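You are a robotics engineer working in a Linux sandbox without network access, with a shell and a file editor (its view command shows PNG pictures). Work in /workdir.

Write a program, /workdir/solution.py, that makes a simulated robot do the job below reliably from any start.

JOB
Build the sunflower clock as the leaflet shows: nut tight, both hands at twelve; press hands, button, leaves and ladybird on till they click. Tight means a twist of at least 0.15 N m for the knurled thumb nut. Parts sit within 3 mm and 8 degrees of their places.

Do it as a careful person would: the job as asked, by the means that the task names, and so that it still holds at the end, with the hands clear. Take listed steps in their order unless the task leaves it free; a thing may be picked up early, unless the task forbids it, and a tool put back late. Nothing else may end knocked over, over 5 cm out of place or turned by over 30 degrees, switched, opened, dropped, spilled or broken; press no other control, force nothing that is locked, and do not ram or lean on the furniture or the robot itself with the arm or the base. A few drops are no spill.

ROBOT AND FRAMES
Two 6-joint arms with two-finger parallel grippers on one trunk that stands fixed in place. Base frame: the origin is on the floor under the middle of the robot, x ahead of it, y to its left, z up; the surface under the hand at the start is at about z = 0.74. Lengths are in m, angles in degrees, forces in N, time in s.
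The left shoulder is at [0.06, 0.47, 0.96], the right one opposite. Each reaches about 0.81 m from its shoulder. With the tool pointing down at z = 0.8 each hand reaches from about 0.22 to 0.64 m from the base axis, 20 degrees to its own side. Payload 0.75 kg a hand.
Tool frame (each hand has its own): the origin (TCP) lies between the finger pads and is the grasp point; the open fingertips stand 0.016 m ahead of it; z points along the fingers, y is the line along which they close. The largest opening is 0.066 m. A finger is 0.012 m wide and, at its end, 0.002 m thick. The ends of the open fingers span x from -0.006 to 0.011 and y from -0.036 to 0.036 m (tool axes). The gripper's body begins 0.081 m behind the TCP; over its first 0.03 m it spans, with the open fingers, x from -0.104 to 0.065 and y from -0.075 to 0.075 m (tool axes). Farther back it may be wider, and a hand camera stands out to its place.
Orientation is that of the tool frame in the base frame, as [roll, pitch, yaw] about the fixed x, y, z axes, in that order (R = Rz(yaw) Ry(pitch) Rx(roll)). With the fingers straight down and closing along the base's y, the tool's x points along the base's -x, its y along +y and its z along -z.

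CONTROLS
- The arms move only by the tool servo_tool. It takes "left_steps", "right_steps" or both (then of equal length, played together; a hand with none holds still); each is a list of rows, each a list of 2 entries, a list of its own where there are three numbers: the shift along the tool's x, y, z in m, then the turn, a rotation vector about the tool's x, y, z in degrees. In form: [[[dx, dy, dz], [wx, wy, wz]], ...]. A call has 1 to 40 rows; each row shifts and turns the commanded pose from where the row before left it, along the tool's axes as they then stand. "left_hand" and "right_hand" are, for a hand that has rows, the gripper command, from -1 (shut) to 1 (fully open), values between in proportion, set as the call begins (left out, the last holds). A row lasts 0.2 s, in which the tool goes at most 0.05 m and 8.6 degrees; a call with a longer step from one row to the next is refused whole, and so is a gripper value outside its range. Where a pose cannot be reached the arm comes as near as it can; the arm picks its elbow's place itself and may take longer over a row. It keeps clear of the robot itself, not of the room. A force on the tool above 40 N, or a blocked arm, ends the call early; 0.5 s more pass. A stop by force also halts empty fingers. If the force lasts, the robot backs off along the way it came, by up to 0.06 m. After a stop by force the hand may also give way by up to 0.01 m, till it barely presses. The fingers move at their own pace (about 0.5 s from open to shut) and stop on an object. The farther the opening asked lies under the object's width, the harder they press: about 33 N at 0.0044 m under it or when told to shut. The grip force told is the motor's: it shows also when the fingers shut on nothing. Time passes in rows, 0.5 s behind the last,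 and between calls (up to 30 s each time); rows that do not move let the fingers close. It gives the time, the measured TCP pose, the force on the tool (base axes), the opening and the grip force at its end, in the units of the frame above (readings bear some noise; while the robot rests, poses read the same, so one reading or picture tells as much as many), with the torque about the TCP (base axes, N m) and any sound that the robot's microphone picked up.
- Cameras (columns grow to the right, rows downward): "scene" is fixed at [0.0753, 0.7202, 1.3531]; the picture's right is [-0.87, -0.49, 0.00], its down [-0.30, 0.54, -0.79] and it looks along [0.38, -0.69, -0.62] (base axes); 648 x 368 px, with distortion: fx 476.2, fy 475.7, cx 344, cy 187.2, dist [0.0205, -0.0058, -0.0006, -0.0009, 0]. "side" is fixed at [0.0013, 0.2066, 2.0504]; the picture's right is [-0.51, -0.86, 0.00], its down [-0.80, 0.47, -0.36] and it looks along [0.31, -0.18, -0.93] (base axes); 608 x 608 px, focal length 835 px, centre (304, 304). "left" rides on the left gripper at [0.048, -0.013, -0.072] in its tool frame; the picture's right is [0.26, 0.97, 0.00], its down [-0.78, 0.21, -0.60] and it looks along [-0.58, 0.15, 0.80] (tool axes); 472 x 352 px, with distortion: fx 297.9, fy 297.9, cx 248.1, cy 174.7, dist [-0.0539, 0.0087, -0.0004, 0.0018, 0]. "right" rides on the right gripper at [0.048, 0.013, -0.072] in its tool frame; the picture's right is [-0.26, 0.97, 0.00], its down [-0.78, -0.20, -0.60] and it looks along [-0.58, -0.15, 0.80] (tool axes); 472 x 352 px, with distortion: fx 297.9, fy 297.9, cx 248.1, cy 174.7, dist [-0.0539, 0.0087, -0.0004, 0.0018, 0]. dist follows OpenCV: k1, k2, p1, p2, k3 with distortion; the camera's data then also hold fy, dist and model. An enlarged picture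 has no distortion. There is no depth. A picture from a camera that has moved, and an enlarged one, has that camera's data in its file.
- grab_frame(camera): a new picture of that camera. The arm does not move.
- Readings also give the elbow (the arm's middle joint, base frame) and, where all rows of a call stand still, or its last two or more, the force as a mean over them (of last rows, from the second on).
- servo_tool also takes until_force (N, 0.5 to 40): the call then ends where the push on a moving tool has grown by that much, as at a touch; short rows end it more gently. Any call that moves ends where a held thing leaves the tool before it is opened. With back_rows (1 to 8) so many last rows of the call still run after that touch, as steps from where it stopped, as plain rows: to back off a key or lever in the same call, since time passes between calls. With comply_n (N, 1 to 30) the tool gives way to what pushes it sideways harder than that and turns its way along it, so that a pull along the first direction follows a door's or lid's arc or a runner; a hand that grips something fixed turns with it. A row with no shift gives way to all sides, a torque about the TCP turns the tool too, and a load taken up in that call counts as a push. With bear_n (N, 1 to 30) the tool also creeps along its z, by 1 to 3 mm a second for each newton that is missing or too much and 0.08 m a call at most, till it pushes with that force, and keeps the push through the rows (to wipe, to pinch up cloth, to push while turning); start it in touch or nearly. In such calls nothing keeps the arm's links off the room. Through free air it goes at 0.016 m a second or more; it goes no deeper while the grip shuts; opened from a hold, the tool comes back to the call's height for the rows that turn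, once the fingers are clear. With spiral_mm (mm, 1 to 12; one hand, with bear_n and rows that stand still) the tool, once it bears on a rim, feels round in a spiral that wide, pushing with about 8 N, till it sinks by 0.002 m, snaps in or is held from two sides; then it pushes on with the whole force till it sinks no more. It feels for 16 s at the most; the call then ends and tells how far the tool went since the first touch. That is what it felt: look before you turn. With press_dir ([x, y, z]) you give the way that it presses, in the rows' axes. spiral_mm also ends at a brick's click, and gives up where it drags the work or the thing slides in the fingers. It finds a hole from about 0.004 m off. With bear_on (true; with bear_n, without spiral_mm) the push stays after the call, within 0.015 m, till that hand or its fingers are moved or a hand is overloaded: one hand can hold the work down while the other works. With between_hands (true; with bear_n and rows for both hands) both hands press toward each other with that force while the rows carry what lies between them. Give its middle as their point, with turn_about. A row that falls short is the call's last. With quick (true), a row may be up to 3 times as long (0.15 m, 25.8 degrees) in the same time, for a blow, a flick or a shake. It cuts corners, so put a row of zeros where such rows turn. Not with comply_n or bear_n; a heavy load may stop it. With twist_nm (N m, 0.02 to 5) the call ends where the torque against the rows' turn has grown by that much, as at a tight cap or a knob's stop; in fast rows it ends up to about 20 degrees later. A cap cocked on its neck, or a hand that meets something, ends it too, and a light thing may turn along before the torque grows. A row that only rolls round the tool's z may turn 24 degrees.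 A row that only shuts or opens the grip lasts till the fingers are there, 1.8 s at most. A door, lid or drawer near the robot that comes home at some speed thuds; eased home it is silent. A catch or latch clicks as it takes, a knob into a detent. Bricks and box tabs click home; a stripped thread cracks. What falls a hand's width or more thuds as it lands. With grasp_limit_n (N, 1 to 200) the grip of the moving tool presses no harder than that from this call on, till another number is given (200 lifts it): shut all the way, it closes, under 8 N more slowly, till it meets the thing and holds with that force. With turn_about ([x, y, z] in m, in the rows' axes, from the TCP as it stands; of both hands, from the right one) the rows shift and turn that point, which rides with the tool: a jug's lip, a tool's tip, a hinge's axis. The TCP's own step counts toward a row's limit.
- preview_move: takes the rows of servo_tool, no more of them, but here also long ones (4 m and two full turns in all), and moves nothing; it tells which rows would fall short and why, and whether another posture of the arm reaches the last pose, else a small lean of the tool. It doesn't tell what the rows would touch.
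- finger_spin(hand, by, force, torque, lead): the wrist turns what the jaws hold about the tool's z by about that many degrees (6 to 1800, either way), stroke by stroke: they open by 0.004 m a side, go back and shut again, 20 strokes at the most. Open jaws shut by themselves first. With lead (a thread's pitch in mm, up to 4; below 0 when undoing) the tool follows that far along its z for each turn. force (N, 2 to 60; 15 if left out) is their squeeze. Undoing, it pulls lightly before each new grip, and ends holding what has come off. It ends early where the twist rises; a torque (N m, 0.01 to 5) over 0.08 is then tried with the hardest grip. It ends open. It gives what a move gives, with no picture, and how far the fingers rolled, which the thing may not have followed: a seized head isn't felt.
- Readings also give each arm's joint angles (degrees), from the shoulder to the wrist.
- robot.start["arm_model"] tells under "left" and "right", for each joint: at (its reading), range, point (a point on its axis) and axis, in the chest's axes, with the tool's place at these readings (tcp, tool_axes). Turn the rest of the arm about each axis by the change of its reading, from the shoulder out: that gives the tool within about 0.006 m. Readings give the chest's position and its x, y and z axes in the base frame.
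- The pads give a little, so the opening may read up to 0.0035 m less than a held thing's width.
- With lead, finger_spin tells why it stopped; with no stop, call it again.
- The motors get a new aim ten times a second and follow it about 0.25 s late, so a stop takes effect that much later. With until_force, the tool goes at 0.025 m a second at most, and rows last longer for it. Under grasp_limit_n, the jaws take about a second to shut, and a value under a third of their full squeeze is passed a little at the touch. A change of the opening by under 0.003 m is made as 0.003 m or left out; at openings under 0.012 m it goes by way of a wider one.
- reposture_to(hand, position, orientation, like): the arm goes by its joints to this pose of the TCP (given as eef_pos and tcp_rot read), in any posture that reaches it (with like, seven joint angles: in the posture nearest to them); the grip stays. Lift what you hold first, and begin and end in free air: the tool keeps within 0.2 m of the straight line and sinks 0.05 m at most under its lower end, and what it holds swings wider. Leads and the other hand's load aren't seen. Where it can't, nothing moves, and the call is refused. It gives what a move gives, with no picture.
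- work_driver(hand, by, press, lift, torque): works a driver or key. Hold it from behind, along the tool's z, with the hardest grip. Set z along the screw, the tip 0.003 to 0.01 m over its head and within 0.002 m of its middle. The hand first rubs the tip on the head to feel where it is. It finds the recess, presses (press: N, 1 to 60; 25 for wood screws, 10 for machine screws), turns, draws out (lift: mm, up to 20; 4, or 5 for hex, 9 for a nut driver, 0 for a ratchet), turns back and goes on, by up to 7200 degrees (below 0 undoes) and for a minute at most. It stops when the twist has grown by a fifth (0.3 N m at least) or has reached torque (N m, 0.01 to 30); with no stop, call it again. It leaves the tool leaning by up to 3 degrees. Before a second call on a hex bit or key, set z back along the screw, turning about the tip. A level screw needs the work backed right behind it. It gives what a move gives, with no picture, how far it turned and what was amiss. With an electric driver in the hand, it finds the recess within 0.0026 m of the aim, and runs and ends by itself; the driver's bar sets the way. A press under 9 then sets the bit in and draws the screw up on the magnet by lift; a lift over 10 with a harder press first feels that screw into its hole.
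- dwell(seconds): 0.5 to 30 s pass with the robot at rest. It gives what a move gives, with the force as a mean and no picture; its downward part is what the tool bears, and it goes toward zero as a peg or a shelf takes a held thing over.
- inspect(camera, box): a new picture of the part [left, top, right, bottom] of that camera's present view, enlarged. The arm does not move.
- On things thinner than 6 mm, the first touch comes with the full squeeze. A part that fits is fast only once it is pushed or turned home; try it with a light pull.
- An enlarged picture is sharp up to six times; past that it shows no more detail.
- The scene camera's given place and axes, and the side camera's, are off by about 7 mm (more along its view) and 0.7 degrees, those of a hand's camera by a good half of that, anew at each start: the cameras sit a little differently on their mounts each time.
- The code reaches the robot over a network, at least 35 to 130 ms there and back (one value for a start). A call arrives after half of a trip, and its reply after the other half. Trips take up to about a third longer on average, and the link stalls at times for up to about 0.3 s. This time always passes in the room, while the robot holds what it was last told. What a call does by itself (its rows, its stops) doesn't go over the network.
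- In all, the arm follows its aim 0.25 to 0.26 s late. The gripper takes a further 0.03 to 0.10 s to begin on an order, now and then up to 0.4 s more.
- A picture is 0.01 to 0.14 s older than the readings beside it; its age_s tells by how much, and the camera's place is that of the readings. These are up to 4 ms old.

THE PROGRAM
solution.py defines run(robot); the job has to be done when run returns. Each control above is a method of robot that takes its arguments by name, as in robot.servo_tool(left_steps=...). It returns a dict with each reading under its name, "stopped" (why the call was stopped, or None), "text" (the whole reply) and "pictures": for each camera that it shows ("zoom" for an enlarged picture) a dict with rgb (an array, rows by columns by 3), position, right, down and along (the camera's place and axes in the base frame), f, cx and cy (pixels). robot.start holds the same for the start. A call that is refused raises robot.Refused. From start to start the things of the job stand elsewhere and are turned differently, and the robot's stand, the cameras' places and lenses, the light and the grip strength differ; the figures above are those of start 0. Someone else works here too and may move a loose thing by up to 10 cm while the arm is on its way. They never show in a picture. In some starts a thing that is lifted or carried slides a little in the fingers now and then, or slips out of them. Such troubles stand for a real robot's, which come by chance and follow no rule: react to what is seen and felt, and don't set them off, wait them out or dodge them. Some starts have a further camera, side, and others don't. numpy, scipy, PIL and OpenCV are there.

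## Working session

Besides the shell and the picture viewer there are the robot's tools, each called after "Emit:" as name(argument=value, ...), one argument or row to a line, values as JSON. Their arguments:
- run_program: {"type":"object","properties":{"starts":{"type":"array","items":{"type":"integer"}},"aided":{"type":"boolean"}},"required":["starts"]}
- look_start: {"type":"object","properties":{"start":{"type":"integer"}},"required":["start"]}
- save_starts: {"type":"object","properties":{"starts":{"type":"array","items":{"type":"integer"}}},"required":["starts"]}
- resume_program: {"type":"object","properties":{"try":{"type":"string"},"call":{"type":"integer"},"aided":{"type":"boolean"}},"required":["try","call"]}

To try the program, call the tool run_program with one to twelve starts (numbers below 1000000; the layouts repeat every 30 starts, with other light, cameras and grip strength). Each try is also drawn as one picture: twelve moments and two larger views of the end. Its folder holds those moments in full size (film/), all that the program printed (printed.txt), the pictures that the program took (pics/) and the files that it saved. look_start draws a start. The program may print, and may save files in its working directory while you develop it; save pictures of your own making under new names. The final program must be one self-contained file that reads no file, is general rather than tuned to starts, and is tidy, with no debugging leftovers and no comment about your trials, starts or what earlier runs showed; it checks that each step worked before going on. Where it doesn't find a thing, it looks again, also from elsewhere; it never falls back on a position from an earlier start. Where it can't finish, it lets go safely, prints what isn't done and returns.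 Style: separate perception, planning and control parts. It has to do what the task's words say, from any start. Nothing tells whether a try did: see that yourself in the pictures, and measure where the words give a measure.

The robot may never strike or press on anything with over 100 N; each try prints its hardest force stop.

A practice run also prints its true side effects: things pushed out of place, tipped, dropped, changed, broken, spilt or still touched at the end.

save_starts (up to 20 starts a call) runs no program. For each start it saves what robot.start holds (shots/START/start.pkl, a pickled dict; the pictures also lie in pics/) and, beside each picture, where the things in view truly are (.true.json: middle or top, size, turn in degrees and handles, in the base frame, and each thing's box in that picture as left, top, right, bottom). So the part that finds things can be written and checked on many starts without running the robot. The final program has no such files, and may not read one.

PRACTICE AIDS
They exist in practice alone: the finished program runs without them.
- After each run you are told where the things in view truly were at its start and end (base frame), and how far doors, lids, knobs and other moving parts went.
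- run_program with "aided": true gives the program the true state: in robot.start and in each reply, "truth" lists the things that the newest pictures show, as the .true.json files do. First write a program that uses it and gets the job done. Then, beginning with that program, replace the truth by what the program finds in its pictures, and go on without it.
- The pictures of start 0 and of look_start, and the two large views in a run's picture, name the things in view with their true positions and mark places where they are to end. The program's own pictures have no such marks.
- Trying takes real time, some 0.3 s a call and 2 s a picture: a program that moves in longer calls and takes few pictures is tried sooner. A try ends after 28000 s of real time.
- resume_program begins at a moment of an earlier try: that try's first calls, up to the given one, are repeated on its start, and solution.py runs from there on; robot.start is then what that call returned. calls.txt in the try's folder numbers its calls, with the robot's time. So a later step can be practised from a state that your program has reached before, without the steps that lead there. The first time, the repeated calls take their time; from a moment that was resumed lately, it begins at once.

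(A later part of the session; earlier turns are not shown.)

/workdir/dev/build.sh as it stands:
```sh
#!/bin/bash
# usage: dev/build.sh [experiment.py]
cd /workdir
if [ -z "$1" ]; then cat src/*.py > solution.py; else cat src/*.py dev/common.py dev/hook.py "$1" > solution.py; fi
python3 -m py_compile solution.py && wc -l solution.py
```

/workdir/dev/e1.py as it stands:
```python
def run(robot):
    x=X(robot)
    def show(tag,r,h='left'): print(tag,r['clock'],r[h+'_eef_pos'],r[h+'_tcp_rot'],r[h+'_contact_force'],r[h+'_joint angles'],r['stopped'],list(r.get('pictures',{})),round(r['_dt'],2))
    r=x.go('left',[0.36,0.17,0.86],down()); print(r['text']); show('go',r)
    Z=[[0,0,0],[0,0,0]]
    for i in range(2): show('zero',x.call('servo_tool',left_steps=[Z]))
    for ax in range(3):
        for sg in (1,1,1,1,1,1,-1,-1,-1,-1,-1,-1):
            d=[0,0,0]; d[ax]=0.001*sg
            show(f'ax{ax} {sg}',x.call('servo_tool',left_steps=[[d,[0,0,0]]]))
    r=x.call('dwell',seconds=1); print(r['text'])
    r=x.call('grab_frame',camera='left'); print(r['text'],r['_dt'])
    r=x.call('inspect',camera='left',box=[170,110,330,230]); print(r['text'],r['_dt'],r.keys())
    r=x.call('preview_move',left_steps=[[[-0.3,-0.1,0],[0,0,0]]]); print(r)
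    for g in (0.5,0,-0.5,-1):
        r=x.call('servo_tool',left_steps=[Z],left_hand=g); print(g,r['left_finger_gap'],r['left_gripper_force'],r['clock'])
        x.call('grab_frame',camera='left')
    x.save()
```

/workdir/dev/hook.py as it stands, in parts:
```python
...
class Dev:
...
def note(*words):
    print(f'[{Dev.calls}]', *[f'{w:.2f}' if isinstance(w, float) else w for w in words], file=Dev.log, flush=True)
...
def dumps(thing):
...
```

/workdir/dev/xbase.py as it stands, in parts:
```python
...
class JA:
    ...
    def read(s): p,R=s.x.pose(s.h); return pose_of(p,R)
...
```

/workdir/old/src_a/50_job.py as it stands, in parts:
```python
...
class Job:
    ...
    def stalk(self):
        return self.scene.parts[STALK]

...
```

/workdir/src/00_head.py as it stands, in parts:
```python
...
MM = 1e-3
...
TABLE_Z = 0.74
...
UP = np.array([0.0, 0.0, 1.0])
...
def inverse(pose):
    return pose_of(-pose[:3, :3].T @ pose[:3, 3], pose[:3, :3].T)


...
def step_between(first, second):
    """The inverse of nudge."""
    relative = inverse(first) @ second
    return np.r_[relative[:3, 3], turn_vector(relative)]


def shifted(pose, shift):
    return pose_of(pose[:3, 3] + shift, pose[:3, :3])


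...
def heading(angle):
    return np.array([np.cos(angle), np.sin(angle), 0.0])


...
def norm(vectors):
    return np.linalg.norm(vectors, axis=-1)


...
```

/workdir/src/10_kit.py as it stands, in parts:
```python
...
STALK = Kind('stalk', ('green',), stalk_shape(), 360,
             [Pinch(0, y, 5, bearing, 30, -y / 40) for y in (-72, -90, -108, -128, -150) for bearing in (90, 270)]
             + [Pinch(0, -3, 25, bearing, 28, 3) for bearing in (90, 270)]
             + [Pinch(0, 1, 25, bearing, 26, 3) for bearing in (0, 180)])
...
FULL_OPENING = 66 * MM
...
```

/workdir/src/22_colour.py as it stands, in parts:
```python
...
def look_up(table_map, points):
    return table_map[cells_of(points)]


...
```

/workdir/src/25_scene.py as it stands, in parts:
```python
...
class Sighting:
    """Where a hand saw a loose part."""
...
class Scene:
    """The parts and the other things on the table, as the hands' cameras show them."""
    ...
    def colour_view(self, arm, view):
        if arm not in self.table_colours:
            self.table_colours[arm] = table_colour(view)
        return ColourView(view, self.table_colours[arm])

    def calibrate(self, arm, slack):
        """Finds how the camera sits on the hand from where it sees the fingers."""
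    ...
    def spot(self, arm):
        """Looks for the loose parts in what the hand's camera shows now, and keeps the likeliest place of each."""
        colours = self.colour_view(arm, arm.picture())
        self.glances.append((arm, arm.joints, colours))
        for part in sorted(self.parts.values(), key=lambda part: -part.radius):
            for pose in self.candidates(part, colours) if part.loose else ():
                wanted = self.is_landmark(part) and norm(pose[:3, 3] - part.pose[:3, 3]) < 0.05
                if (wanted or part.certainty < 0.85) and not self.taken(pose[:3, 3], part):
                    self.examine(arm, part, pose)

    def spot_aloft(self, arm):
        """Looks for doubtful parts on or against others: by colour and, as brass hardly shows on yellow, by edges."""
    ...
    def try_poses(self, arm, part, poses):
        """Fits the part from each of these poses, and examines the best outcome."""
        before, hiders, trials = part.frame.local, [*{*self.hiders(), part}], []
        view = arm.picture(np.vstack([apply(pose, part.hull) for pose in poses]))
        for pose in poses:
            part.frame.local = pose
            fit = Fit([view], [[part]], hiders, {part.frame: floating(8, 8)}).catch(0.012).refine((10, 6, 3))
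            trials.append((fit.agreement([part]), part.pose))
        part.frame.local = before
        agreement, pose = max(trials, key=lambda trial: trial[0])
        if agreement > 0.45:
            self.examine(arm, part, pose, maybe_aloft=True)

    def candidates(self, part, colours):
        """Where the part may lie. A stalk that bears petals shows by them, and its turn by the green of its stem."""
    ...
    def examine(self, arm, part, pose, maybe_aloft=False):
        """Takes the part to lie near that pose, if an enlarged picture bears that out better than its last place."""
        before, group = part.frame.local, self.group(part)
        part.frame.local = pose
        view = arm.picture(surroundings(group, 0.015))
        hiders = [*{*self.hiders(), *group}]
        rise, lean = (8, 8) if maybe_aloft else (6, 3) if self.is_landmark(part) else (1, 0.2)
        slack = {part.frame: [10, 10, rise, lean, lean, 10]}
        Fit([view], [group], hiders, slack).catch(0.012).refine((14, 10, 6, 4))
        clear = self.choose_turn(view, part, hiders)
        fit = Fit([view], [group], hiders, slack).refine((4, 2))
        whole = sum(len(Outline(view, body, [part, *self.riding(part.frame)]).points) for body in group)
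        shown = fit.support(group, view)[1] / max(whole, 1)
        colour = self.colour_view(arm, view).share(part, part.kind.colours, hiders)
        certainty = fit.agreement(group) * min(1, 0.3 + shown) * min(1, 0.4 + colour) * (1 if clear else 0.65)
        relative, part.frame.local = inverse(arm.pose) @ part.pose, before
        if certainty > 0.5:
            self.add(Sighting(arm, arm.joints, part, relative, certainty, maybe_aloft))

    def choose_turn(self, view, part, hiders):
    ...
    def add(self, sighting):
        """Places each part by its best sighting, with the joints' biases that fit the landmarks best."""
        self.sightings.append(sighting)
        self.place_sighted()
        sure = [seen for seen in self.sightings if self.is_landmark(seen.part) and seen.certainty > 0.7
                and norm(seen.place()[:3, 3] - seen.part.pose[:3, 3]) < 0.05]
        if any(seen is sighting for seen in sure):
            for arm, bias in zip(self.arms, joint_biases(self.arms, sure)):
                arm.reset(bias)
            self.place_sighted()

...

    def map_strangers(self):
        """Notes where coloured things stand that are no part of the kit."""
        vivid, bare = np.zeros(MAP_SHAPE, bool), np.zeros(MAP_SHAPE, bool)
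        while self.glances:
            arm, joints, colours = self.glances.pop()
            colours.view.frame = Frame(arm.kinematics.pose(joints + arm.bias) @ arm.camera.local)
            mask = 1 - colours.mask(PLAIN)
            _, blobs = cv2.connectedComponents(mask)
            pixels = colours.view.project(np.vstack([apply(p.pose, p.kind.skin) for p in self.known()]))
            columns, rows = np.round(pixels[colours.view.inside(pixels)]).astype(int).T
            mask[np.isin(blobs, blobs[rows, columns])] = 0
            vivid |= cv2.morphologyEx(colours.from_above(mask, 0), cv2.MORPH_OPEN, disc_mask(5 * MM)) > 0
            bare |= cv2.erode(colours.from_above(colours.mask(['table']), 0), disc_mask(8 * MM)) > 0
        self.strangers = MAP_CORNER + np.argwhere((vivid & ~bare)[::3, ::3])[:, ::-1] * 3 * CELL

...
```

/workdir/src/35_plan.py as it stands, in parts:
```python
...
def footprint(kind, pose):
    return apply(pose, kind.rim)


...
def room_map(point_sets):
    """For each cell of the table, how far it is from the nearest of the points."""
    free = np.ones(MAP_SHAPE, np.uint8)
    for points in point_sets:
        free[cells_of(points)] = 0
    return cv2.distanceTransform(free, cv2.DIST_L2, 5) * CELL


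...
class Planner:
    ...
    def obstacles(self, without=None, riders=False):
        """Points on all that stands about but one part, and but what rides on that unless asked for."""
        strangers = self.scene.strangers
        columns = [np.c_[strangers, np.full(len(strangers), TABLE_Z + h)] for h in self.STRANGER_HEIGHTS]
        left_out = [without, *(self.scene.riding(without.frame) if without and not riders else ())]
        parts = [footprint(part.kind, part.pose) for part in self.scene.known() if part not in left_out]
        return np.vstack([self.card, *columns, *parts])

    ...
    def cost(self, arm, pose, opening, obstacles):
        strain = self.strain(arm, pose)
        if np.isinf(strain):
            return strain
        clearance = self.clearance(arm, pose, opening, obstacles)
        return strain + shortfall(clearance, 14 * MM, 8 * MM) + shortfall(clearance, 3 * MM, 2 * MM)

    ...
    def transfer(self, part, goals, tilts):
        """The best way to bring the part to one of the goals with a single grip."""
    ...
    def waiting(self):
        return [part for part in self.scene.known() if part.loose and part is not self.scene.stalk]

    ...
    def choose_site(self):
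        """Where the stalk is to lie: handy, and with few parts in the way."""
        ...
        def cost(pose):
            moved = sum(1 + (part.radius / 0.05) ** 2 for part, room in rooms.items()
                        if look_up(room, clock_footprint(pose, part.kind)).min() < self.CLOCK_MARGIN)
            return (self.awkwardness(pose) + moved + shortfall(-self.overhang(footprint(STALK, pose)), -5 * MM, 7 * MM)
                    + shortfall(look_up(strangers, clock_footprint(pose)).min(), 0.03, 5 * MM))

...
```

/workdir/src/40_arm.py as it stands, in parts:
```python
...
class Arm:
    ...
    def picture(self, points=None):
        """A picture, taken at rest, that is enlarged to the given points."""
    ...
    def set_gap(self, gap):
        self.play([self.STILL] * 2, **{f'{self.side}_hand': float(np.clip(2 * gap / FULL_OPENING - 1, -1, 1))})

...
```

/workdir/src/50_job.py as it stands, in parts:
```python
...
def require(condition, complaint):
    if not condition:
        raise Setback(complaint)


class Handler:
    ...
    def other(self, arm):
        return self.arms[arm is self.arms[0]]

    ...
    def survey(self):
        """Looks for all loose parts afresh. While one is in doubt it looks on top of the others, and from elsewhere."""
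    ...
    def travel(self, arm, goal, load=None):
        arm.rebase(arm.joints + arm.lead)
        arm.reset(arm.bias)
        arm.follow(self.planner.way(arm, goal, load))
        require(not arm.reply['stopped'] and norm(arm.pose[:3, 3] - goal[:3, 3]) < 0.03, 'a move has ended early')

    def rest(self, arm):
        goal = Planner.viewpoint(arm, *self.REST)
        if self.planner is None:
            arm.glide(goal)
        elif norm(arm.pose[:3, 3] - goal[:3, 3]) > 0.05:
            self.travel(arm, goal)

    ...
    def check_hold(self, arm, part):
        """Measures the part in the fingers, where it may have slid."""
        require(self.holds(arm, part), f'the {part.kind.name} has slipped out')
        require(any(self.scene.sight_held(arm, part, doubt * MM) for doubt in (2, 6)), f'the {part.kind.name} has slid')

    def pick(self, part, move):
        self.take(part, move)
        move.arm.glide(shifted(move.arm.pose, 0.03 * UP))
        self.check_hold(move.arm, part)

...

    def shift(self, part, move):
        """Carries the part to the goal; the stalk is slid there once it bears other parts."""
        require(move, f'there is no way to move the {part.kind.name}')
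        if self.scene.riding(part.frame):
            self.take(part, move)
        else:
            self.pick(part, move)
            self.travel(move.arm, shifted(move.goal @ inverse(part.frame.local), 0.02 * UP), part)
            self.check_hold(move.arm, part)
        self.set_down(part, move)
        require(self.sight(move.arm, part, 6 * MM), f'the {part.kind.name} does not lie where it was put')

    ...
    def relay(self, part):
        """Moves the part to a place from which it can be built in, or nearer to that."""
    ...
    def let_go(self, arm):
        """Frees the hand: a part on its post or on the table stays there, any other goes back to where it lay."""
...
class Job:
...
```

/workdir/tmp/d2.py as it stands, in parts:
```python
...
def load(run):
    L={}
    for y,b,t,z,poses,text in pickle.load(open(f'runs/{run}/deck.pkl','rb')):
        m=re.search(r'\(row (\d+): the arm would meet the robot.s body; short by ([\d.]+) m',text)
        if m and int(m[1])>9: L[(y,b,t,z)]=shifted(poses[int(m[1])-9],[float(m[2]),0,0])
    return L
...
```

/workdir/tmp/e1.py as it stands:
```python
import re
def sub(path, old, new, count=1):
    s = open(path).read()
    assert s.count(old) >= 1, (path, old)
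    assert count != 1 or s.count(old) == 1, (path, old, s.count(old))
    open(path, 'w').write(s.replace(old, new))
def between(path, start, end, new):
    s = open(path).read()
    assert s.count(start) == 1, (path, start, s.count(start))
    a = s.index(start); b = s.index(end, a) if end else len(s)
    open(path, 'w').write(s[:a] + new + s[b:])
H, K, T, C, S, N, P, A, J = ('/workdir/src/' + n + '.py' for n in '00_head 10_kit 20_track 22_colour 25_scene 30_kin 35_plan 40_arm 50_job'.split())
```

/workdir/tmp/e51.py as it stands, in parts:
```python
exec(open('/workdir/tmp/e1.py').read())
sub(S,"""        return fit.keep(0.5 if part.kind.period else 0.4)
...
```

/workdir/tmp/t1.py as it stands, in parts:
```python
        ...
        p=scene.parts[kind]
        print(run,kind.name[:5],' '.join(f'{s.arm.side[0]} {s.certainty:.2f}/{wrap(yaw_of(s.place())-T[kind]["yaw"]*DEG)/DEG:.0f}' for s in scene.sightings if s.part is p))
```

```bash
cd /workdir; cat > tmp/j45.py <<'E'
import pickle,glob,re,numpy as np
short={'clock stalk':'stalk','large petal ring':'large petal ring','numbered petal ring':'numbered petal ring','seed disc':'seed disc','knurled thumb nut':'thumb nut','short hour hand':'hour hand','long minute hand':'minute hand','centre button':'button','leaf pair':'leaf pair','foam ladybird':'ladybird'}
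nr=0
for run in sorted(glob.glob('runs/03[678]_start*')+glob.glob('runs/04[045]_start*')):
    fs=sorted(glob.glob(run+'/rec/*.pkl'))
    if not fs: continue
    nr+=1
    ev=[]
    for l in open(run+'/log.txt'):
        m=re.match(r'\[(\d+)\] (>> (take|drag|set_down|release|let_go) (.*)|!! .*|  \. servo.*grasp_limit)',l)
        if m: ev.append((int(m[1]),'GRIP' if 'grasp_limit' in l else m[2][:40]))
    last={}
    for f in fs:
        T=pickle.load(open(f,'rb'))[3]
        for n,t in T.items():
            if n not in short: continue
            p=np.array(t['centre'])
            if n in last and t['call']>last[n][1]:
                q,c=last[n][:2]
                if np.linalg.norm(p-q)>0.015 and p[2]<0.751+0.04*(n=='clock stalk') and q[2]<0.751+0.04*(n=='clock stalk') and abs(p[2]-q[2])<0.004:
                    tk=[e for e in ev if e[0]<t['call'] and ('take' in e[1] or 'drag' in e[1])]
                    cur=tk[-1] if tk else (0,'')
                    gripped=any(e[1]=='GRIP' and cur[0]<e[0]<t['call'] for e in ev)
                    if short[n] in cur[1] and (gripped or 'drag' in cur[1]): pass
                    else: print(run[5:],short[n],c,t['call'],round(np.linalg.norm(p-q),3),'TARGET' if short[n] in cur[1] else 'OTHER',cur)
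            last[n]=(p,t['call'])
print(nr)
E
python3 tmp/j45.py
```

```text
036_start62 thumb nut 553 556 0.082 TARGET (547, '>> take thumb nut left tilt 0 cost 1.6')
036_start67 thumb nut 594 597 0.059 TARGET (587, '>> take thumb nut right tilt 0 cost 6.6')
036_start68 seed disc 469 477 0.053 TARGET (470, '>> take seed disc left tilt 0 cost 5.2')
036_start69 large petal ring 309 315 0.066 TARGET (304, '>> take large petal ring left tilt 0 cos')
037_start66 thumb nut 616 619 0.093 TARGET (611, '>> take thumb nut right tilt 0 cost 1.8')
037_start77 large petal ring 270 275 0.071 TARGET (265, '>> take large petal ring left tilt 0 cos')
037_start79 hour hand 775 781 0.08 TARGET (767, '>> take hour hand right tilt 0 cost 0.8')
037_start82 stalk 282 288 0.101 TARGET (282, '>> take stalk left tilt 0 cost 1.8')
038_start83 minute hand 259 262 0.099 OTHER (254, '>> take stalk left tilt 0 cost 1.8')
038_start84 thumb nut 208 211 0.08 TARGET (203, '>> take thumb nut right tilt 0 cost 0.5')
038_start85 stalk 267 272 0.047 OTHER (267, '>> take large petal ring left tilt 0 cos')
038_start88 button 251 255 0.052 TARGET (244, '>> take button left tilt 0 cost 1.1')
040_start100 button 239 242 0.051 TARGET (232, '>> take button right tilt 0 cost 0.6')
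040_start96 seed disc 279 284 0.085 OTHER (279, '>> take stalk left tilt 15 cost 2.9')
040_start98 thumb nut 210 213 0.098 TARGET (205, '>> take thumb nut right tilt 0 cost 1.0')
044_start2092 large petal ring 355 360 0.083 TARGET (350, '>> take large petal ring left tilt 0 cos')
044_start2152 hour hand 1026 1031 0.052 TARGET (1021, '>> take hour hand right tilt 0 cost 0.8')
045_start2006 stalk 233 240 0.074 OTHER (235, '>> take button right tilt 0 cost 0.5')
045_start2019 hour hand 311 315 0.098 OTHER (304, '>> take stalk left tilt 0 cost 1.8')
045_start2026 seed disc 500 504 0.089 TARGET (493, '>> take seed disc left tilt 0 cost 1.1')
045_start2027 hour hand 188 193 0.094 TARGET (181, '>> take hour hand right tilt 0 cost 1.6')
045_start2029 stalk 278 285 0.093 TARGET (278, '>> take stalk left tilt 15 cost 2.3')
68
```

```bash
cd /workdir; cat src/22_colour.py; sed -n 1,130p src/20_track.py
```

```text
# =============================================================================
# Perception: spotting parts by their colour
# =============================================================================

# Colours as multiples of the table's red, green and blue, which takes out the light and the camera's cast.
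# Further samples stand for a colour in shade or under glare.
COLOURS = {
    'table': [(1, 1, 1), (0.6, 0.6, 0.6)],
    'dark': [(0.15, 0.15, 0.15)],
    'white': [(1.6, 1.75, 1.9)],
    'green': [(0.4, 0.88, 0.69)],
    'orange': [(1.48, 0.95, 0.47)],
    'yellow': [(1.47, 1.34, 0.45), (1.5, 1.45, 0.62)],
    'brown': [(0.69, 0.55, 0.47), (0.45, 0.33, 0.3)],
    'ochre': [(1.14, 1.03, 0.66), (1.55, 1.55, 1.02)],
    'red': [(1.14, 0.4, 0.47), (1.15, 0.6, 0.65)],
    'blue': [(0.34, 0.56, 1.38)],
    'slate': [(0.5, 0.7, 1.0)],
}
PLAIN = ('table', 'dark', 'white')

CELL = 1.5 * MM
MAP_CORNER, MAP_SHAPE = np.array([0.1, -0.5]), (760, 440)


def cells_of(points):
    """Rows and columns on the map of the table."""
    cells = np.clip(np.round((points[..., :2] - MAP_CORNER) / CELL).astype(int), 0, np.array(MAP_SHAPE[::-1]) - 1)
    return cells[..., 1], cells[..., 0]


def look_up(table_map, points):
    return table_map[cells_of(points)]


def disc_mask(radius):
    return cv2.getStructuringElement(cv2.MORPH_ELLIPSE, (2 * round(radius / CELL) + 1,) * 2)


def colour_features(rgb):
    red, green, blue = np.moveaxis(np.log(np.asarray(rgb, np.float32) + 0.05), -1, 0)
    return np.stack([red - green, blue - green, 0.3 * green], -1)


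def table_colour(view):
    """The commonest light colour that the view has where the kit lies."""
    points = [(x, y, TABLE_Z) for x in np.arange(0.28, 0.55, 0.01) for y in np.arange(-0.2, 0.35, 0.01)]
    pixels = view.project(np.array(points))
    colours = view.sample(pixels[view.inside(pixels)][None])[0]
    colours = colours[colours.min(1) > 50]
    features = colour_features(colours / 128)
    alike = norm(features[:, None] - features) < 0.06
    return np.median(colours[alike[alike.sum(1).argmax()]], axis=0)


class ColourView:
    """A view with a colour's name for each pixel."""

    def __init__(self, view, table):
        self.view = view
        names, samples = zip(*[(name, sample) for name in COLOURS for sample in COLOURS[name]])
        features = colour_features(view.image / table)
        self.names = np.array(names)
        self.labels = np.argmin([((features - f) ** 2).sum(-1) for f in colour_features(samples)], axis=0)

    def mask(self, colours):
        return np.isin(self.names, colours)[self.labels].astype(np.uint8)

    def from_above(self, mask, height):
        """The mask on the map of the table, for things of that height."""
        to_camera = inverse(self.view.frame.world())
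        plane = to_camera[:3] @ np.array([[CELL, 0, MAP_CORNER[0]], [0, CELL, MAP_CORNER[1]],
                                          [0, 0, TABLE_Z + height], [0, 0, 1]])
        lens = np.diag([self.view.focal, self.view.focal, 1])
        lens[:2, 2] = self.view.centre
        top = cv2.warpPerspective(mask * np.float32(1), lens @ plane, MAP_SHAPE[::-1],
                                  flags=cv2.INTER_LINEAR | cv2.WARP_INVERSE_MAP)
        rows, columns = np.ogrid[:MAP_SHAPE[0], :MAP_SHAPE[1]]
        depth = plane[2, 0] * columns + plane[2, 1] * rows + plane[2, 2]
        return ((top > 0.5) & (depth > 0) & (depth < 0.65)).astype(np.uint8)

    def candidates(self, kind, lift=0.0):
        """Poses on the table where, that far above it, the part's colour has about its shape; the best first."""
        top = self.from_above(self.mask(kind.colours), lift + 0.8 * kind.solids[0].top)
        stencils = stencils_of(kind)
        reach = len(stencils[0][1]) // 2
        area = (stencils[0][1] > 0).sum()
        boxes = cv2.connectedComponentsWithStats(cv2.dilate(top, disc_mask(CELL)))[2]
        padded = np.pad(np.float32(top), 2 * reach)
        found = []
        for left, upper, width, height, size in boxes[1:]:
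            if size > 0.45 * area:
                margin = reach // 3
                window = padded[upper + reach - margin:upper + height + 3 * reach + margin,
                                left + reach - margin:left + width + 3 * reach + margin]
                peaks = [(*cv2.minMaxLoc(cv2.matchTemplate(window, stencil, cv2.TM_CCORR))[1::2], yaw)
                         for yaw, stencil in stencils]
                merit, cell, yaw = max(peaks)
                place = MAP_CORNER + (np.add(cell, (left, upper)) - margin) * CELL
                found.append((merit, flat_pose(*place, TABLE_Z, yaw)))
        paper = cv2.blur(np.float32(self.from_above(self.mask(['white']), 0)), (35, 35))
        return [pose for merit, pose in sorted(found, key=lambda item: -item[0])
                if merit > 0.35 and look_up(paper, pose[:3, 3]) < 0.35]

    def share(self, body, colours, hiders):
        """How much of the body's visible top has one of the colours."""
        points = apply(body.frame.world(), body.kind.skin)
        pixels = self.view.project(points)
        shown = self.view.inside(pixels) & ~hidden(points, self.view.eye(), hiders)
        columns, rows = np.round(pixels[shown]).astype(int).T
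        return self.mask(colours)[rows, columns].sum() / max(shown.sum(), len(points) / 8)


@functools.lru_cache(maxsize=None)
def stencils_of(kind):
    """For some turns of the part, weights that count for its footprint and against what lies round it."""
    reach = int((norm(kind.skin[:, :2]).max() + 10 * MM) / CELL)
    grid = np.dstack([*np.meshgrid(*[np.arange(-reach, reach + 1) * CELL] * 2), np.full((2 * reach + 1,) * 2, MM)])
    period = 30 if len(kind.lookalikes) > 1 else kind.period
    stencils = []
    for yaw in np.arange(0, max(period, 1), min(10, max(period, 1) / 6 if period else 10)) * DEG:
        points = apply(flat_pose(0, 0, 0, -yaw), grid)
        inside = np.any([solid.contains(points) for solid in kind.solids], axis=0).astype(np.uint8)
        around = cv2.dilate(inside, disc_mask(8 * MM)) - cv2.dilate(inside, disc_mask(2 * MM))
        stencils.append((yaw, np.float32(inside / inside.sum() - around / around.sum())))
    return stencils


# =============================================================================
# Perception: fitting shapes to the edges in pictures
# =============================================================================

class Frame:
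    """A pose relative to a parent frame. An anchor is a pose that the frame is known to stay near."""

    def __init__(self, local, parent=None):
        self.local, self.parent, self.anchor = local, parent, None

    def world(self):
        return self.local if self.parent is None else self.parent.world() @ self.local

    def chain(self):
        return [self] + (self.parent.chain() if self.parent else [])

    def attach(self, parent):
        """Makes the frame ride on another one, or on none, from where it is."""
        self.local = self.world() if parent is None else inverse(parent.world()) @ self.world()
        self.parent, self.anchor = parent, None


class Body:
    """Solids that ride on a frame."""

    def __init__(self, solids, frame):
        self.solids, self.frame = solids, frame
        self.hull = np.vstack([solid.hull_points() for solid in solids])
        self.middle = (self.hull.min(0) + self.hull.max(0)) / 2
        self.radius = norm(self.hull - self.middle).max()

    def world_hull(self):
        return apply(self.frame.world(), self.hull)

    def hides(self, points, eye):
        """Which of the world points the body hides from the eye."""
        to_body = inverse(self.frame.world())
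        points, eye = apply(to_body, points), apply(to_body, eye)
        near = np.flatnonzero(norm(np.cross(unit(points - eye), self.middle - eye)) < self.radius)
        result = np.zeros(len(points), bool)
        if len(near):
            result[near] = np.any([solid.hides(points[near], eye) for solid in self.solids], axis=0)
        return result


def balance(normals):
    """Weights, summing to one, under which edges of a rare direction count as much as those of a common one."""
    weights = (normals @ np.linalg.inv(normals.T @ normals + 15 * np.eye(2)) * normals).sum(1)
    return weights / max(weights.sum(), 1e-9)


def hidden(points, eye, bodies):
    return np.any([body.hides(points, eye) for body in bodies], axis=0)


class View:
    """An enlarged picture, which has no distortion, and the frame of the camera that took it."""

    def __init__(self, picture, frame):
        self.rgb = np.asarray(picture['rgb'])
        self.image = cv2.GaussianBlur(self.rgb.astype(np.float32), (0, 0), 0.7)
        self.focal = float(picture['f'])
        self.centre = np.array([picture['cx'], picture['cy']], float) - 0.5
        self.size = np.array(self.rgb.shape[1::-1])
        self.frame = frame
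        self.fields = {}

    def eye(self):
        return self.frame.world()[:3, 3]

    def project(self, points):
        local = apply(inverse(self.frame.world()), points)
        return self.centre + self.focal * local[..., :2] / np.maximum(local[..., 2:], 1e-3)

    def inside(self, pixels, margin=0):
        return ((pixels >= margin) & (pixels <= self.size - 1 - margin)).all(-1)

    def scale_at(self, point):
        """Pixels per metre."""
        return self.focal / max(norm(point - self.eye()), 0.03)

    def sample(self, pixels):
        pixels = np.ascontiguousarray(pixels, np.float32)
        return cv2.remap(self.image, pixels[..., 0], pixels[..., 1], cv2.INTER_LINEAR, borderMode=cv2.BORDER_REPLICATE)

    def edge_fields(self, shrink, border):
        """For eight directions, how clearly each pixel of the shrunk picture lies on an edge across that direction."""
        if (shrink, border) not in self.fields:
            image = cv2.resize(self.image, None, fx=1 / shrink, fy=1 / shrink, interpolation=cv2.INTER_AREA)
            image = cv2.GaussianBlur(image, (0, 0), 0.8)
            dx, dy = (cv2.Sobel(image, cv2.CV_32F, a, 1 - a, scale=1 / 8) for a in (1, 0))
            xx, xy, yy = (dx * dx).sum(2), (dx * dy).sum(2), (dy * dy).sum(2)
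            fields = []
            for angle in np.arange(8) * np.pi / 8:
                across = np.cos(angle) ** 2 * xx + np.sin(2 * angle) * xy + np.sin(angle) ** 2 * yy
                field = across / (xx + yy + 1) * np.sqrt(np.maximum(across, 0) / (xx + yy + 150))
                fields.append(np.pad(np.float32(field), border))
            self.fields[shrink, border] = fields
        return self.fields[shrink, border]

    def best_place(self, pixels, normals, reach, zoom, spin):
        """The points as they lie best on edges, when shifted (in pixels), zoomed and spun by up to that much."""
        shrink = max(1.5, round(reach / 18, 1))
        span = int(np.ceil(reach / shrink))
        fields = self.edge_fields(shrink, 2 * span)
        every = max(1, len(pixels) // 120)
        angles, weights = np.arctan2(normals[::every, 1], normals[::every, 0]), balance(normals)[::every]
        bins = np.round(angles / np.pi * len(fields)).astype(int) % len(fields)
        middle = pixels.mean(0)
        spokes = (pixels - middle) @ [1, 1j]
        pitch = 2.5 * shrink / np.abs(spokes).max()
        grid = np.arange(-span, span + 1) / span
        nearness = 1 - 0.1 * (grid[:, None] ** 2 + grid ** 2)
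        trials = []
        for a, b in itertools.product(*(np.linspace(-1, 1, 2 * n + 1) if n else [0] for n in
                                        (min(round(zoom / pitch), 5), min(round(spin / pitch), 5)))):
            moved = spokes * np.exp(a * zoom + 1j * b * spin)
            moved = middle + np.c_[moved.real, moved.imag]
            cells = np.round((moved[::every] + 0.5) / shrink - 0.5).astype(int) + span
            cells = np.clip(cells, 0, np.array(fields[0].shape[::-1]) - 2 * span - 1)
            windows = np.array([fields[k][y:y + 2 * span + 1, x:x + 2 * span + 1] for k, (x, y) in zip(bins, cells)])
            total = nearness * np.tensordot(np.float32(weights), windows, 1)
            y, x = np.unravel_index(total.argmax(), total.shape)
            trials.append((total.max() * (1 - 0.05 * (a * a + b * b)), moved + (np.array([x, y]) - span) * shrink))
        return max(trials, key=lambda trial: trial[0])[1]


class Outline:
```

```bash
cd /workdir; rm -rf old/src_l; cp -r src old/src_l; cat > tmp/e52.py <<'E'
exec(open('/workdir/tmp/e1.py').read())
sub(S,"""                    self.examine(arm, part, pose)

""","""                    self.add(self.examine(arm, part, pose))

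""")
sub(S,"""            self.examine(arm, part, pose, maybe_aloft=True)
""","""            self.add(self.examine(arm, part, pose, maybe_aloft=True))
""")
sub(S,'''"""Takes the part to lie near that pose, if an enlarged picture bears that out better than its last place."""''',
'''"""Fits the part near that pose to an enlarged picture; the sighting tells how well that bears it out."""''')
sub(S,"""        if certainty > 0.5:
            self.add(Sighting(arm, arm.joints, part, relative, certainty, maybe_aloft))
""","""        return Sighting(arm, arm.joints, part, relative, certainty, maybe_aloft)
""")
sub(S,"""        self.sightings.append(sighting)
""","""        if sighting.certainty < 0.5:
            return
        self.sightings.append(sighting)
""")
sub(S,"""    def map_strangers(self):
""","""    def shows_any(self, arm, parts, place):
        \"\"\"Whether the hand's camera shows one of the parts on these points of the table, wherever it was before.\"\"\"
        room = room_map([place])
        colours = self.colour_view(arm, arm.picture(np.vstack([place + 0.04 * heading(k) for k in range(6)])))
        for part in parts:
            for pose in colours.candidates(part.kind, -0.3 * part.kind.solids[0].top):
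                if look_up(room, footprint(part.kind, pose)).min() < 10 * MM:
                    seen = self.examine(arm, part, pose)
                    if seen.certainty > 0.5 and look_up(room, footprint(part.kind, seen.place())).min() < 3 * MM:
                        return True
        return False

    def map_strangers(self):
""")
sub(J,"""    def shift(self, part, move):
""","""    def check_place(self, part, move):
        \"\"\"Has the free hand look under a part that is about to be set down, as another may have got there meanwhile.\"\"\"
        arm, place = self.other(move.arm), footprint(part.kind, move.goal)
        place[:, 2] = TABLE_Z
        lookout = self.planner.lookout(arm, place.mean(0), [move.arm.pose])
        if lookout:
            arm.set_gap(FULL_OPENING)
            self.travel(arm, lookout.goal)
            taken = self.scene.shows_any(arm, self.planner.waiting(), place)
            self.rest(arm)
            require(not taken, f'a part lies in the way of the {part.kind.name}')

    def shift(self, part, move):
""")
sub(J,"""inverse(part.frame.local), 0.02 * UP), part)
            self.check_hold(move.arm, part)
""","""inverse(part.frame.local), 0.04 * UP), part)
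            if part is self.scene.stalk:
                self.check_place(part, move)
            self.check_hold(move.arm, part)
""")
E
python3 tmp/e52.py; sed -n 150,200p dev/hook.py; cat dev/common.py | head -60
cat > dev/x5.py <<'E'
def experiment(robot):
    job = Job(robot); h = job.handler; sc = job.scene
    for arm in h.arms: h.calibrate(arm)
    h.survey(); pl = h.planner
    pl.choose_site(); stalk = sc.stalk
    move = pl.transfer(stalk, [pl.site], (0, 15, 25, 33))
    if not (move and move.cost < 14): h.relay(stalk); move = pl.transfer(stalk, [pl.site], (0, 15, 25, 33))
    rng = np.random.default_rng(int(robot.start['pictures']['scene']['rgb'].sum()))
    goals = [pl.site]
    for part in sorted(pl.waiting(), key=lambda p: pl.gap(p, footprint(STALK, pl.site))):
        for _ in range(300):
            g = shifted(pl.site, np.r_[rng.uniform(-0.02, 0.12), rng.uniform(-0.12, 0.12), 0])
            if pl.gap(part, footprint(STALK, g)) < 1e-3 and pl.cost(move.arm, shifted(g @ move.hold, 0.04 * UP), 0.03, pl.obstacles(stalk)) < 6:
                goals.append(g); break
    h.pick(stalk, move); arm = h.other(move.arm); arm.set_gap(FULL_OPENING)
    for g in goals[:7]:
        h.travel(move.arm, shifted(g @ inverse(stalk.frame.local), 0.04 * UP), stalk)
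        place = footprint(STALK, g); place[:, 2] = TABLE_Z
        look = pl.lookout(arm, place.mean(0), [move.arm.pose])
        if not look: note('no lookout'); continue
        h.travel(arm, look.goal)
        note('PLACE', arm.side, f'cost {look.cost:.1f}')
        state = dumps((sc, arm, place))
        v = arm.picture(np.vstack([place + 0.04 * heading(k) for k in range(6)])); cv2.imwrite(f'place_{Dev.calls:04d}.png', v.rgb[..., ::-1])
        for part in pl.waiting():
            gap = pl.gap(part, place)
            if gap < 0.12:
                found = sc.shows_any(arm, [part], place)
                note('RESULT', part.kind.name.replace(' ', '_'), f'{gap / MM:.0f}', found)
        h.rest(arm)
    h.let_go(move.arm)
_ex = Scene.examine
def _spy_ex(self, arm, part, pose, *a, **k):
    s = _ex(self, arm, part, pose, *a, **k)
    if sys._getframe(1).f_code.co_name == 'shows_any':
        note('   examined', part.kind.name, 'start', (step_between(part.pose, pose) / U).round(0)[[0, 1, 5]], 'end', (step_between(part.pose, s.place()) / U).round(0)[[0, 1, 5]], f'{s.certainty:.2f}')
    return s
Scene.examine = _spy_ex
E
dev/build.sh dev/x5.py
```

```text
    _after(Tightening, 'look', lambda t: note('   nut', (t.nut.frame.local[:3, 3] / MM).round(1), 'tool', (step_between(t.round_nut(yaw_of(t.turner.pose @ HANGING)), t.turner.pose) / U).round(1)))
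    _after(Handler, 'check_hold', lambda h, arm, part: note('   hold', (step_between(inverse(h.origins[part].hold), part.frame.local) / U).round(1), f'gap {arm.gap / MM:.1f}'))
    for name in ('sight', 'sight_held', 'spot', 'spot_aloft', 'watch', 'calibrate', 'review'):
        if hasattr(Scene, name): _recorded(name)
    try: experiment(Spy(robot))
    except Exception:
        note(traceback.format_exc()); print(traceback.format_exc()[-150:])
    pickle.dump(MOVES, open('moves.pkl', 'wb'))
    print('calls', Dev.calls, 'real', round(time.time() - t0), 'cpu', round(time.process_time()))
Dev.current = None
KINDS={'clock stalk':STALK,'large petal ring':RING,'numbered petal ring':DIAL,'seed disc':DISC,'knurled thumb nut':NUT,'short hour hand':HOUR,'long minute hand':MINUTE,'centre button':BUTTON,'leaf pair':LEAVES,'foam ladybird':LADYBIRD}
OFF={STALK:57.3,HOUR:-16.0,MINUTE:-27.5}
U=np.repeat([MM,DEG],3)
def truth_pose(t):
    return flat_pose(*t['centre'][:2],t['foot_top_z'][0],t['yaw']*DEG)@flat_pose(0,OFF.get(KINDS[t['name']],0)*MM)
def draw(view,outlines,z=1,text=''):
    im=cv2.resize(view.rgb[...,::-1],None,fx=z,fy=z,interpolation=cv2.INTER_CUBIC)
    for o in outlines:
        if o.view is not view: continue
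        px=o.projected()[0]; m=o.matches() if o.found is not None else np.zeros(len(px),bool)
        for p,k in zip(px,m): cv2.circle(im,tuple(np.int32(((p+0.5)*z-0.5)*8)),7,(0,255,0) if k else (255,0,255),-1,cv2.LINE_AA,3)
    if text: cv2.putText(im,text,(3,13),0,0.42,(0,0,0),3,cv2.LINE_AA); cv2.putText(im,text,(3,13),0,0.42,(255,255,255),1,cv2.LINE_AA)
    return im
2740 solution.py
```

```bash
cd /workdir; ls; ls src old; cat dev/x5.py; cat dev/build.sh; diff -r src old/src_l
```

```text
__pycache__
dev
old
pics
runs
shots
solution.py
src
start0
tmp
old:
solution_041.py
solution_043.py
src_a
src_b
src_c
src_d
src_e
src_f
src_g
src_h
src_i
src_j
src_k
src_l

src:
00_head.py
10_kit.py
20_track.py
22_colour.py
25_scene.py
30_kin.py
35_plan.py
40_arm.py
50_job.py
def experiment(robot):
    job = Job(robot); h = job.handler; sc = job.scene
    for arm in h.arms: h.calibrate(arm)
    h.survey(); pl = h.planner
    pl.choose_site(); stalk = sc.stalk
    move = pl.transfer(stalk, [pl.site], (0, 15, 25, 33))
    if not (move and move.cost < 14): h.relay(stalk); move = pl.transfer(stalk, [pl.site], (0, 15, 25, 33))
    rng = np.random.default_rng(int(robot.start['pictures']['scene']['rgb'].sum()))
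    goals = [pl.site]
    for part in sorted(pl.waiting(), key=lambda p: pl.gap(p, footprint(STALK, pl.site))):
        for _ in range(300):
            g = shifted(pl.site, np.r_[rng.uniform(-0.02, 0.12), rng.uniform(-0.12, 0.12), 0])
            if pl.gap(part, footprint(STALK, g)) < 1e-3 and pl.cost(move.arm, shifted(g @ move.hold, 0.04 * UP), 0.03, pl.obstacles(stalk)) < 6:
                goals.append(g); break
    h.pick(stalk, move); arm = h.other(move.arm); arm.set_gap(FULL_OPENING)
    for g in goals[:7]:
        h.travel(move.arm, shifted(g @ inverse(stalk.frame.local), 0.04 * UP), stalk)
        place = footprint(STALK, g); place[:, 2] = TABLE_Z
        look = pl.lookout(arm, place.mean(0), [move.arm.pose])
        if not look: note('no lookout'); continue
        h.travel(arm, look.goal)
        note('PLACE', arm.side, f'cost {look.cost:.1f}')
        state = dumps((sc, arm, place))
        v = arm.picture(np.vstack([place + 0.04 * heading(k) for k in range(6)])); cv2.imwrite(f'place_{Dev.calls:04d}.png', v.rgb[..., ::-1])
        for part in pl.waiting():
            gap = pl.gap(part, place)
            if gap < 0.12:
                found = sc.shows_any(arm, [part], place)
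                note('RESULT', part.kind.name.replace(' ', '_'), f'{gap / MM:.0f}', found)
        h.rest(arm)
    h.let_go(move.arm)
_ex = Scene.examine
def _spy_ex(self, arm, part, pose, *a, **k):
    s = _ex(self, arm, part, pose, *a, **k)
    if sys._getframe(1).f_code.co_name == 'shows_any':
        note('   examined', part.kind.name, 'start', (step_between(part.pose, pose) / U).round(0)[[0, 1, 5]], 'end', (step_between(part.pose, s.place()) / U).round(0)[[0, 1, 5]], f'{s.certainty:.2f}')
    return s
Scene.examine = _spy_ex
#!/bin/bash
# usage: dev/build.sh [experiment.py]
cd /workdir
if [ -z "$1" ]; then cat src/*.py > solution.py; else cat src/*.py dev/common.py dev/hook.py "$1" > solution.py; fi
python3 -m py_compile solution.py && wc -l solution.py
diff -r src/25_scene.py old/src_l/25_scene.py
228c228
<                     self.add(self.examine(arm, part, pose))
---
>                     self.examine(arm, part, pose)
255c255
<             self.add(self.examine(arm, part, pose, maybe_aloft=True))
---
>             self.examine(arm, part, pose, maybe_aloft=True)
280c280
<         """Fits the part near that pose to an enlarged picture; the sighting tells how well that bears it out."""
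---
>         """Takes the part to lie near that pose, if an enlarged picture bears that out better than its last place."""
295c295,296
<         return Sighting(arm, arm.joints, part, relative, certainty, maybe_aloft)
---
>         if certainty > 0.5:
>             self.add(Sighting(arm, arm.joints, part, relative, certainty, maybe_aloft))
311,312d311
<         if sighting.certainty < 0.5:
<             return
325,336d323
< 
<     def shows_any(self, arm, parts, place):
<         """Whether the hand's camera shows one of the parts on these points of the table, wherever it was before."""
<         room = room_map([place])
<         colours = self.colour_view(arm, arm.picture(np.vstack([place + 0.04 * heading(k) for k in range(6)])))
<         for part in parts:
<             for pose in colours.candidates(part.kind, -0.3 * part.kind.solids[0].top):
<                 if look_up(room, footprint(part.kind, pose)).min() < 10 * MM:
<                     seen = self.examine(arm, part, pose)
<                     if seen.certainty > 0.5 and look_up(room, footprint(part.kind, seen.place())).min() < 3 * MM:
<                         return True
<         return False
diff -r src/50_job.py old/src_l/50_job.py
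134,145d133
<     def check_place(self, part, move):
<         """Has the free hand look under a part that is about to be set down, as another may have got there meanwhile."""
<         arm, place = self.other(move.arm), footprint(part.kind, move.goal)
<         place[:, 2] = TABLE_Z
<         lookout = self.planner.lookout(arm, place.mean(0), [move.arm.pose])
<         if lookout:
<             arm.set_gap(FULL_OPENING)
<             self.travel(arm, lookout.goal)
<             taken = self.scene.shows_any(arm, self.planner.waiting(), place)
<             self.rest(arm)
<             require(not taken, f'a part lies in the way of the {part.kind.name}')
< 
153,155c141
<             self.travel(move.arm, shifted(move.goal @ inverse(part.frame.local), 0.04 * UP), part)
<             if part is self.scene.stalk:
<                 self.check_place(part, move)
---
>             self.travel(move.arm, shifted(move.goal @ inverse(part.frame.local), 0.02 * UP), part)
```

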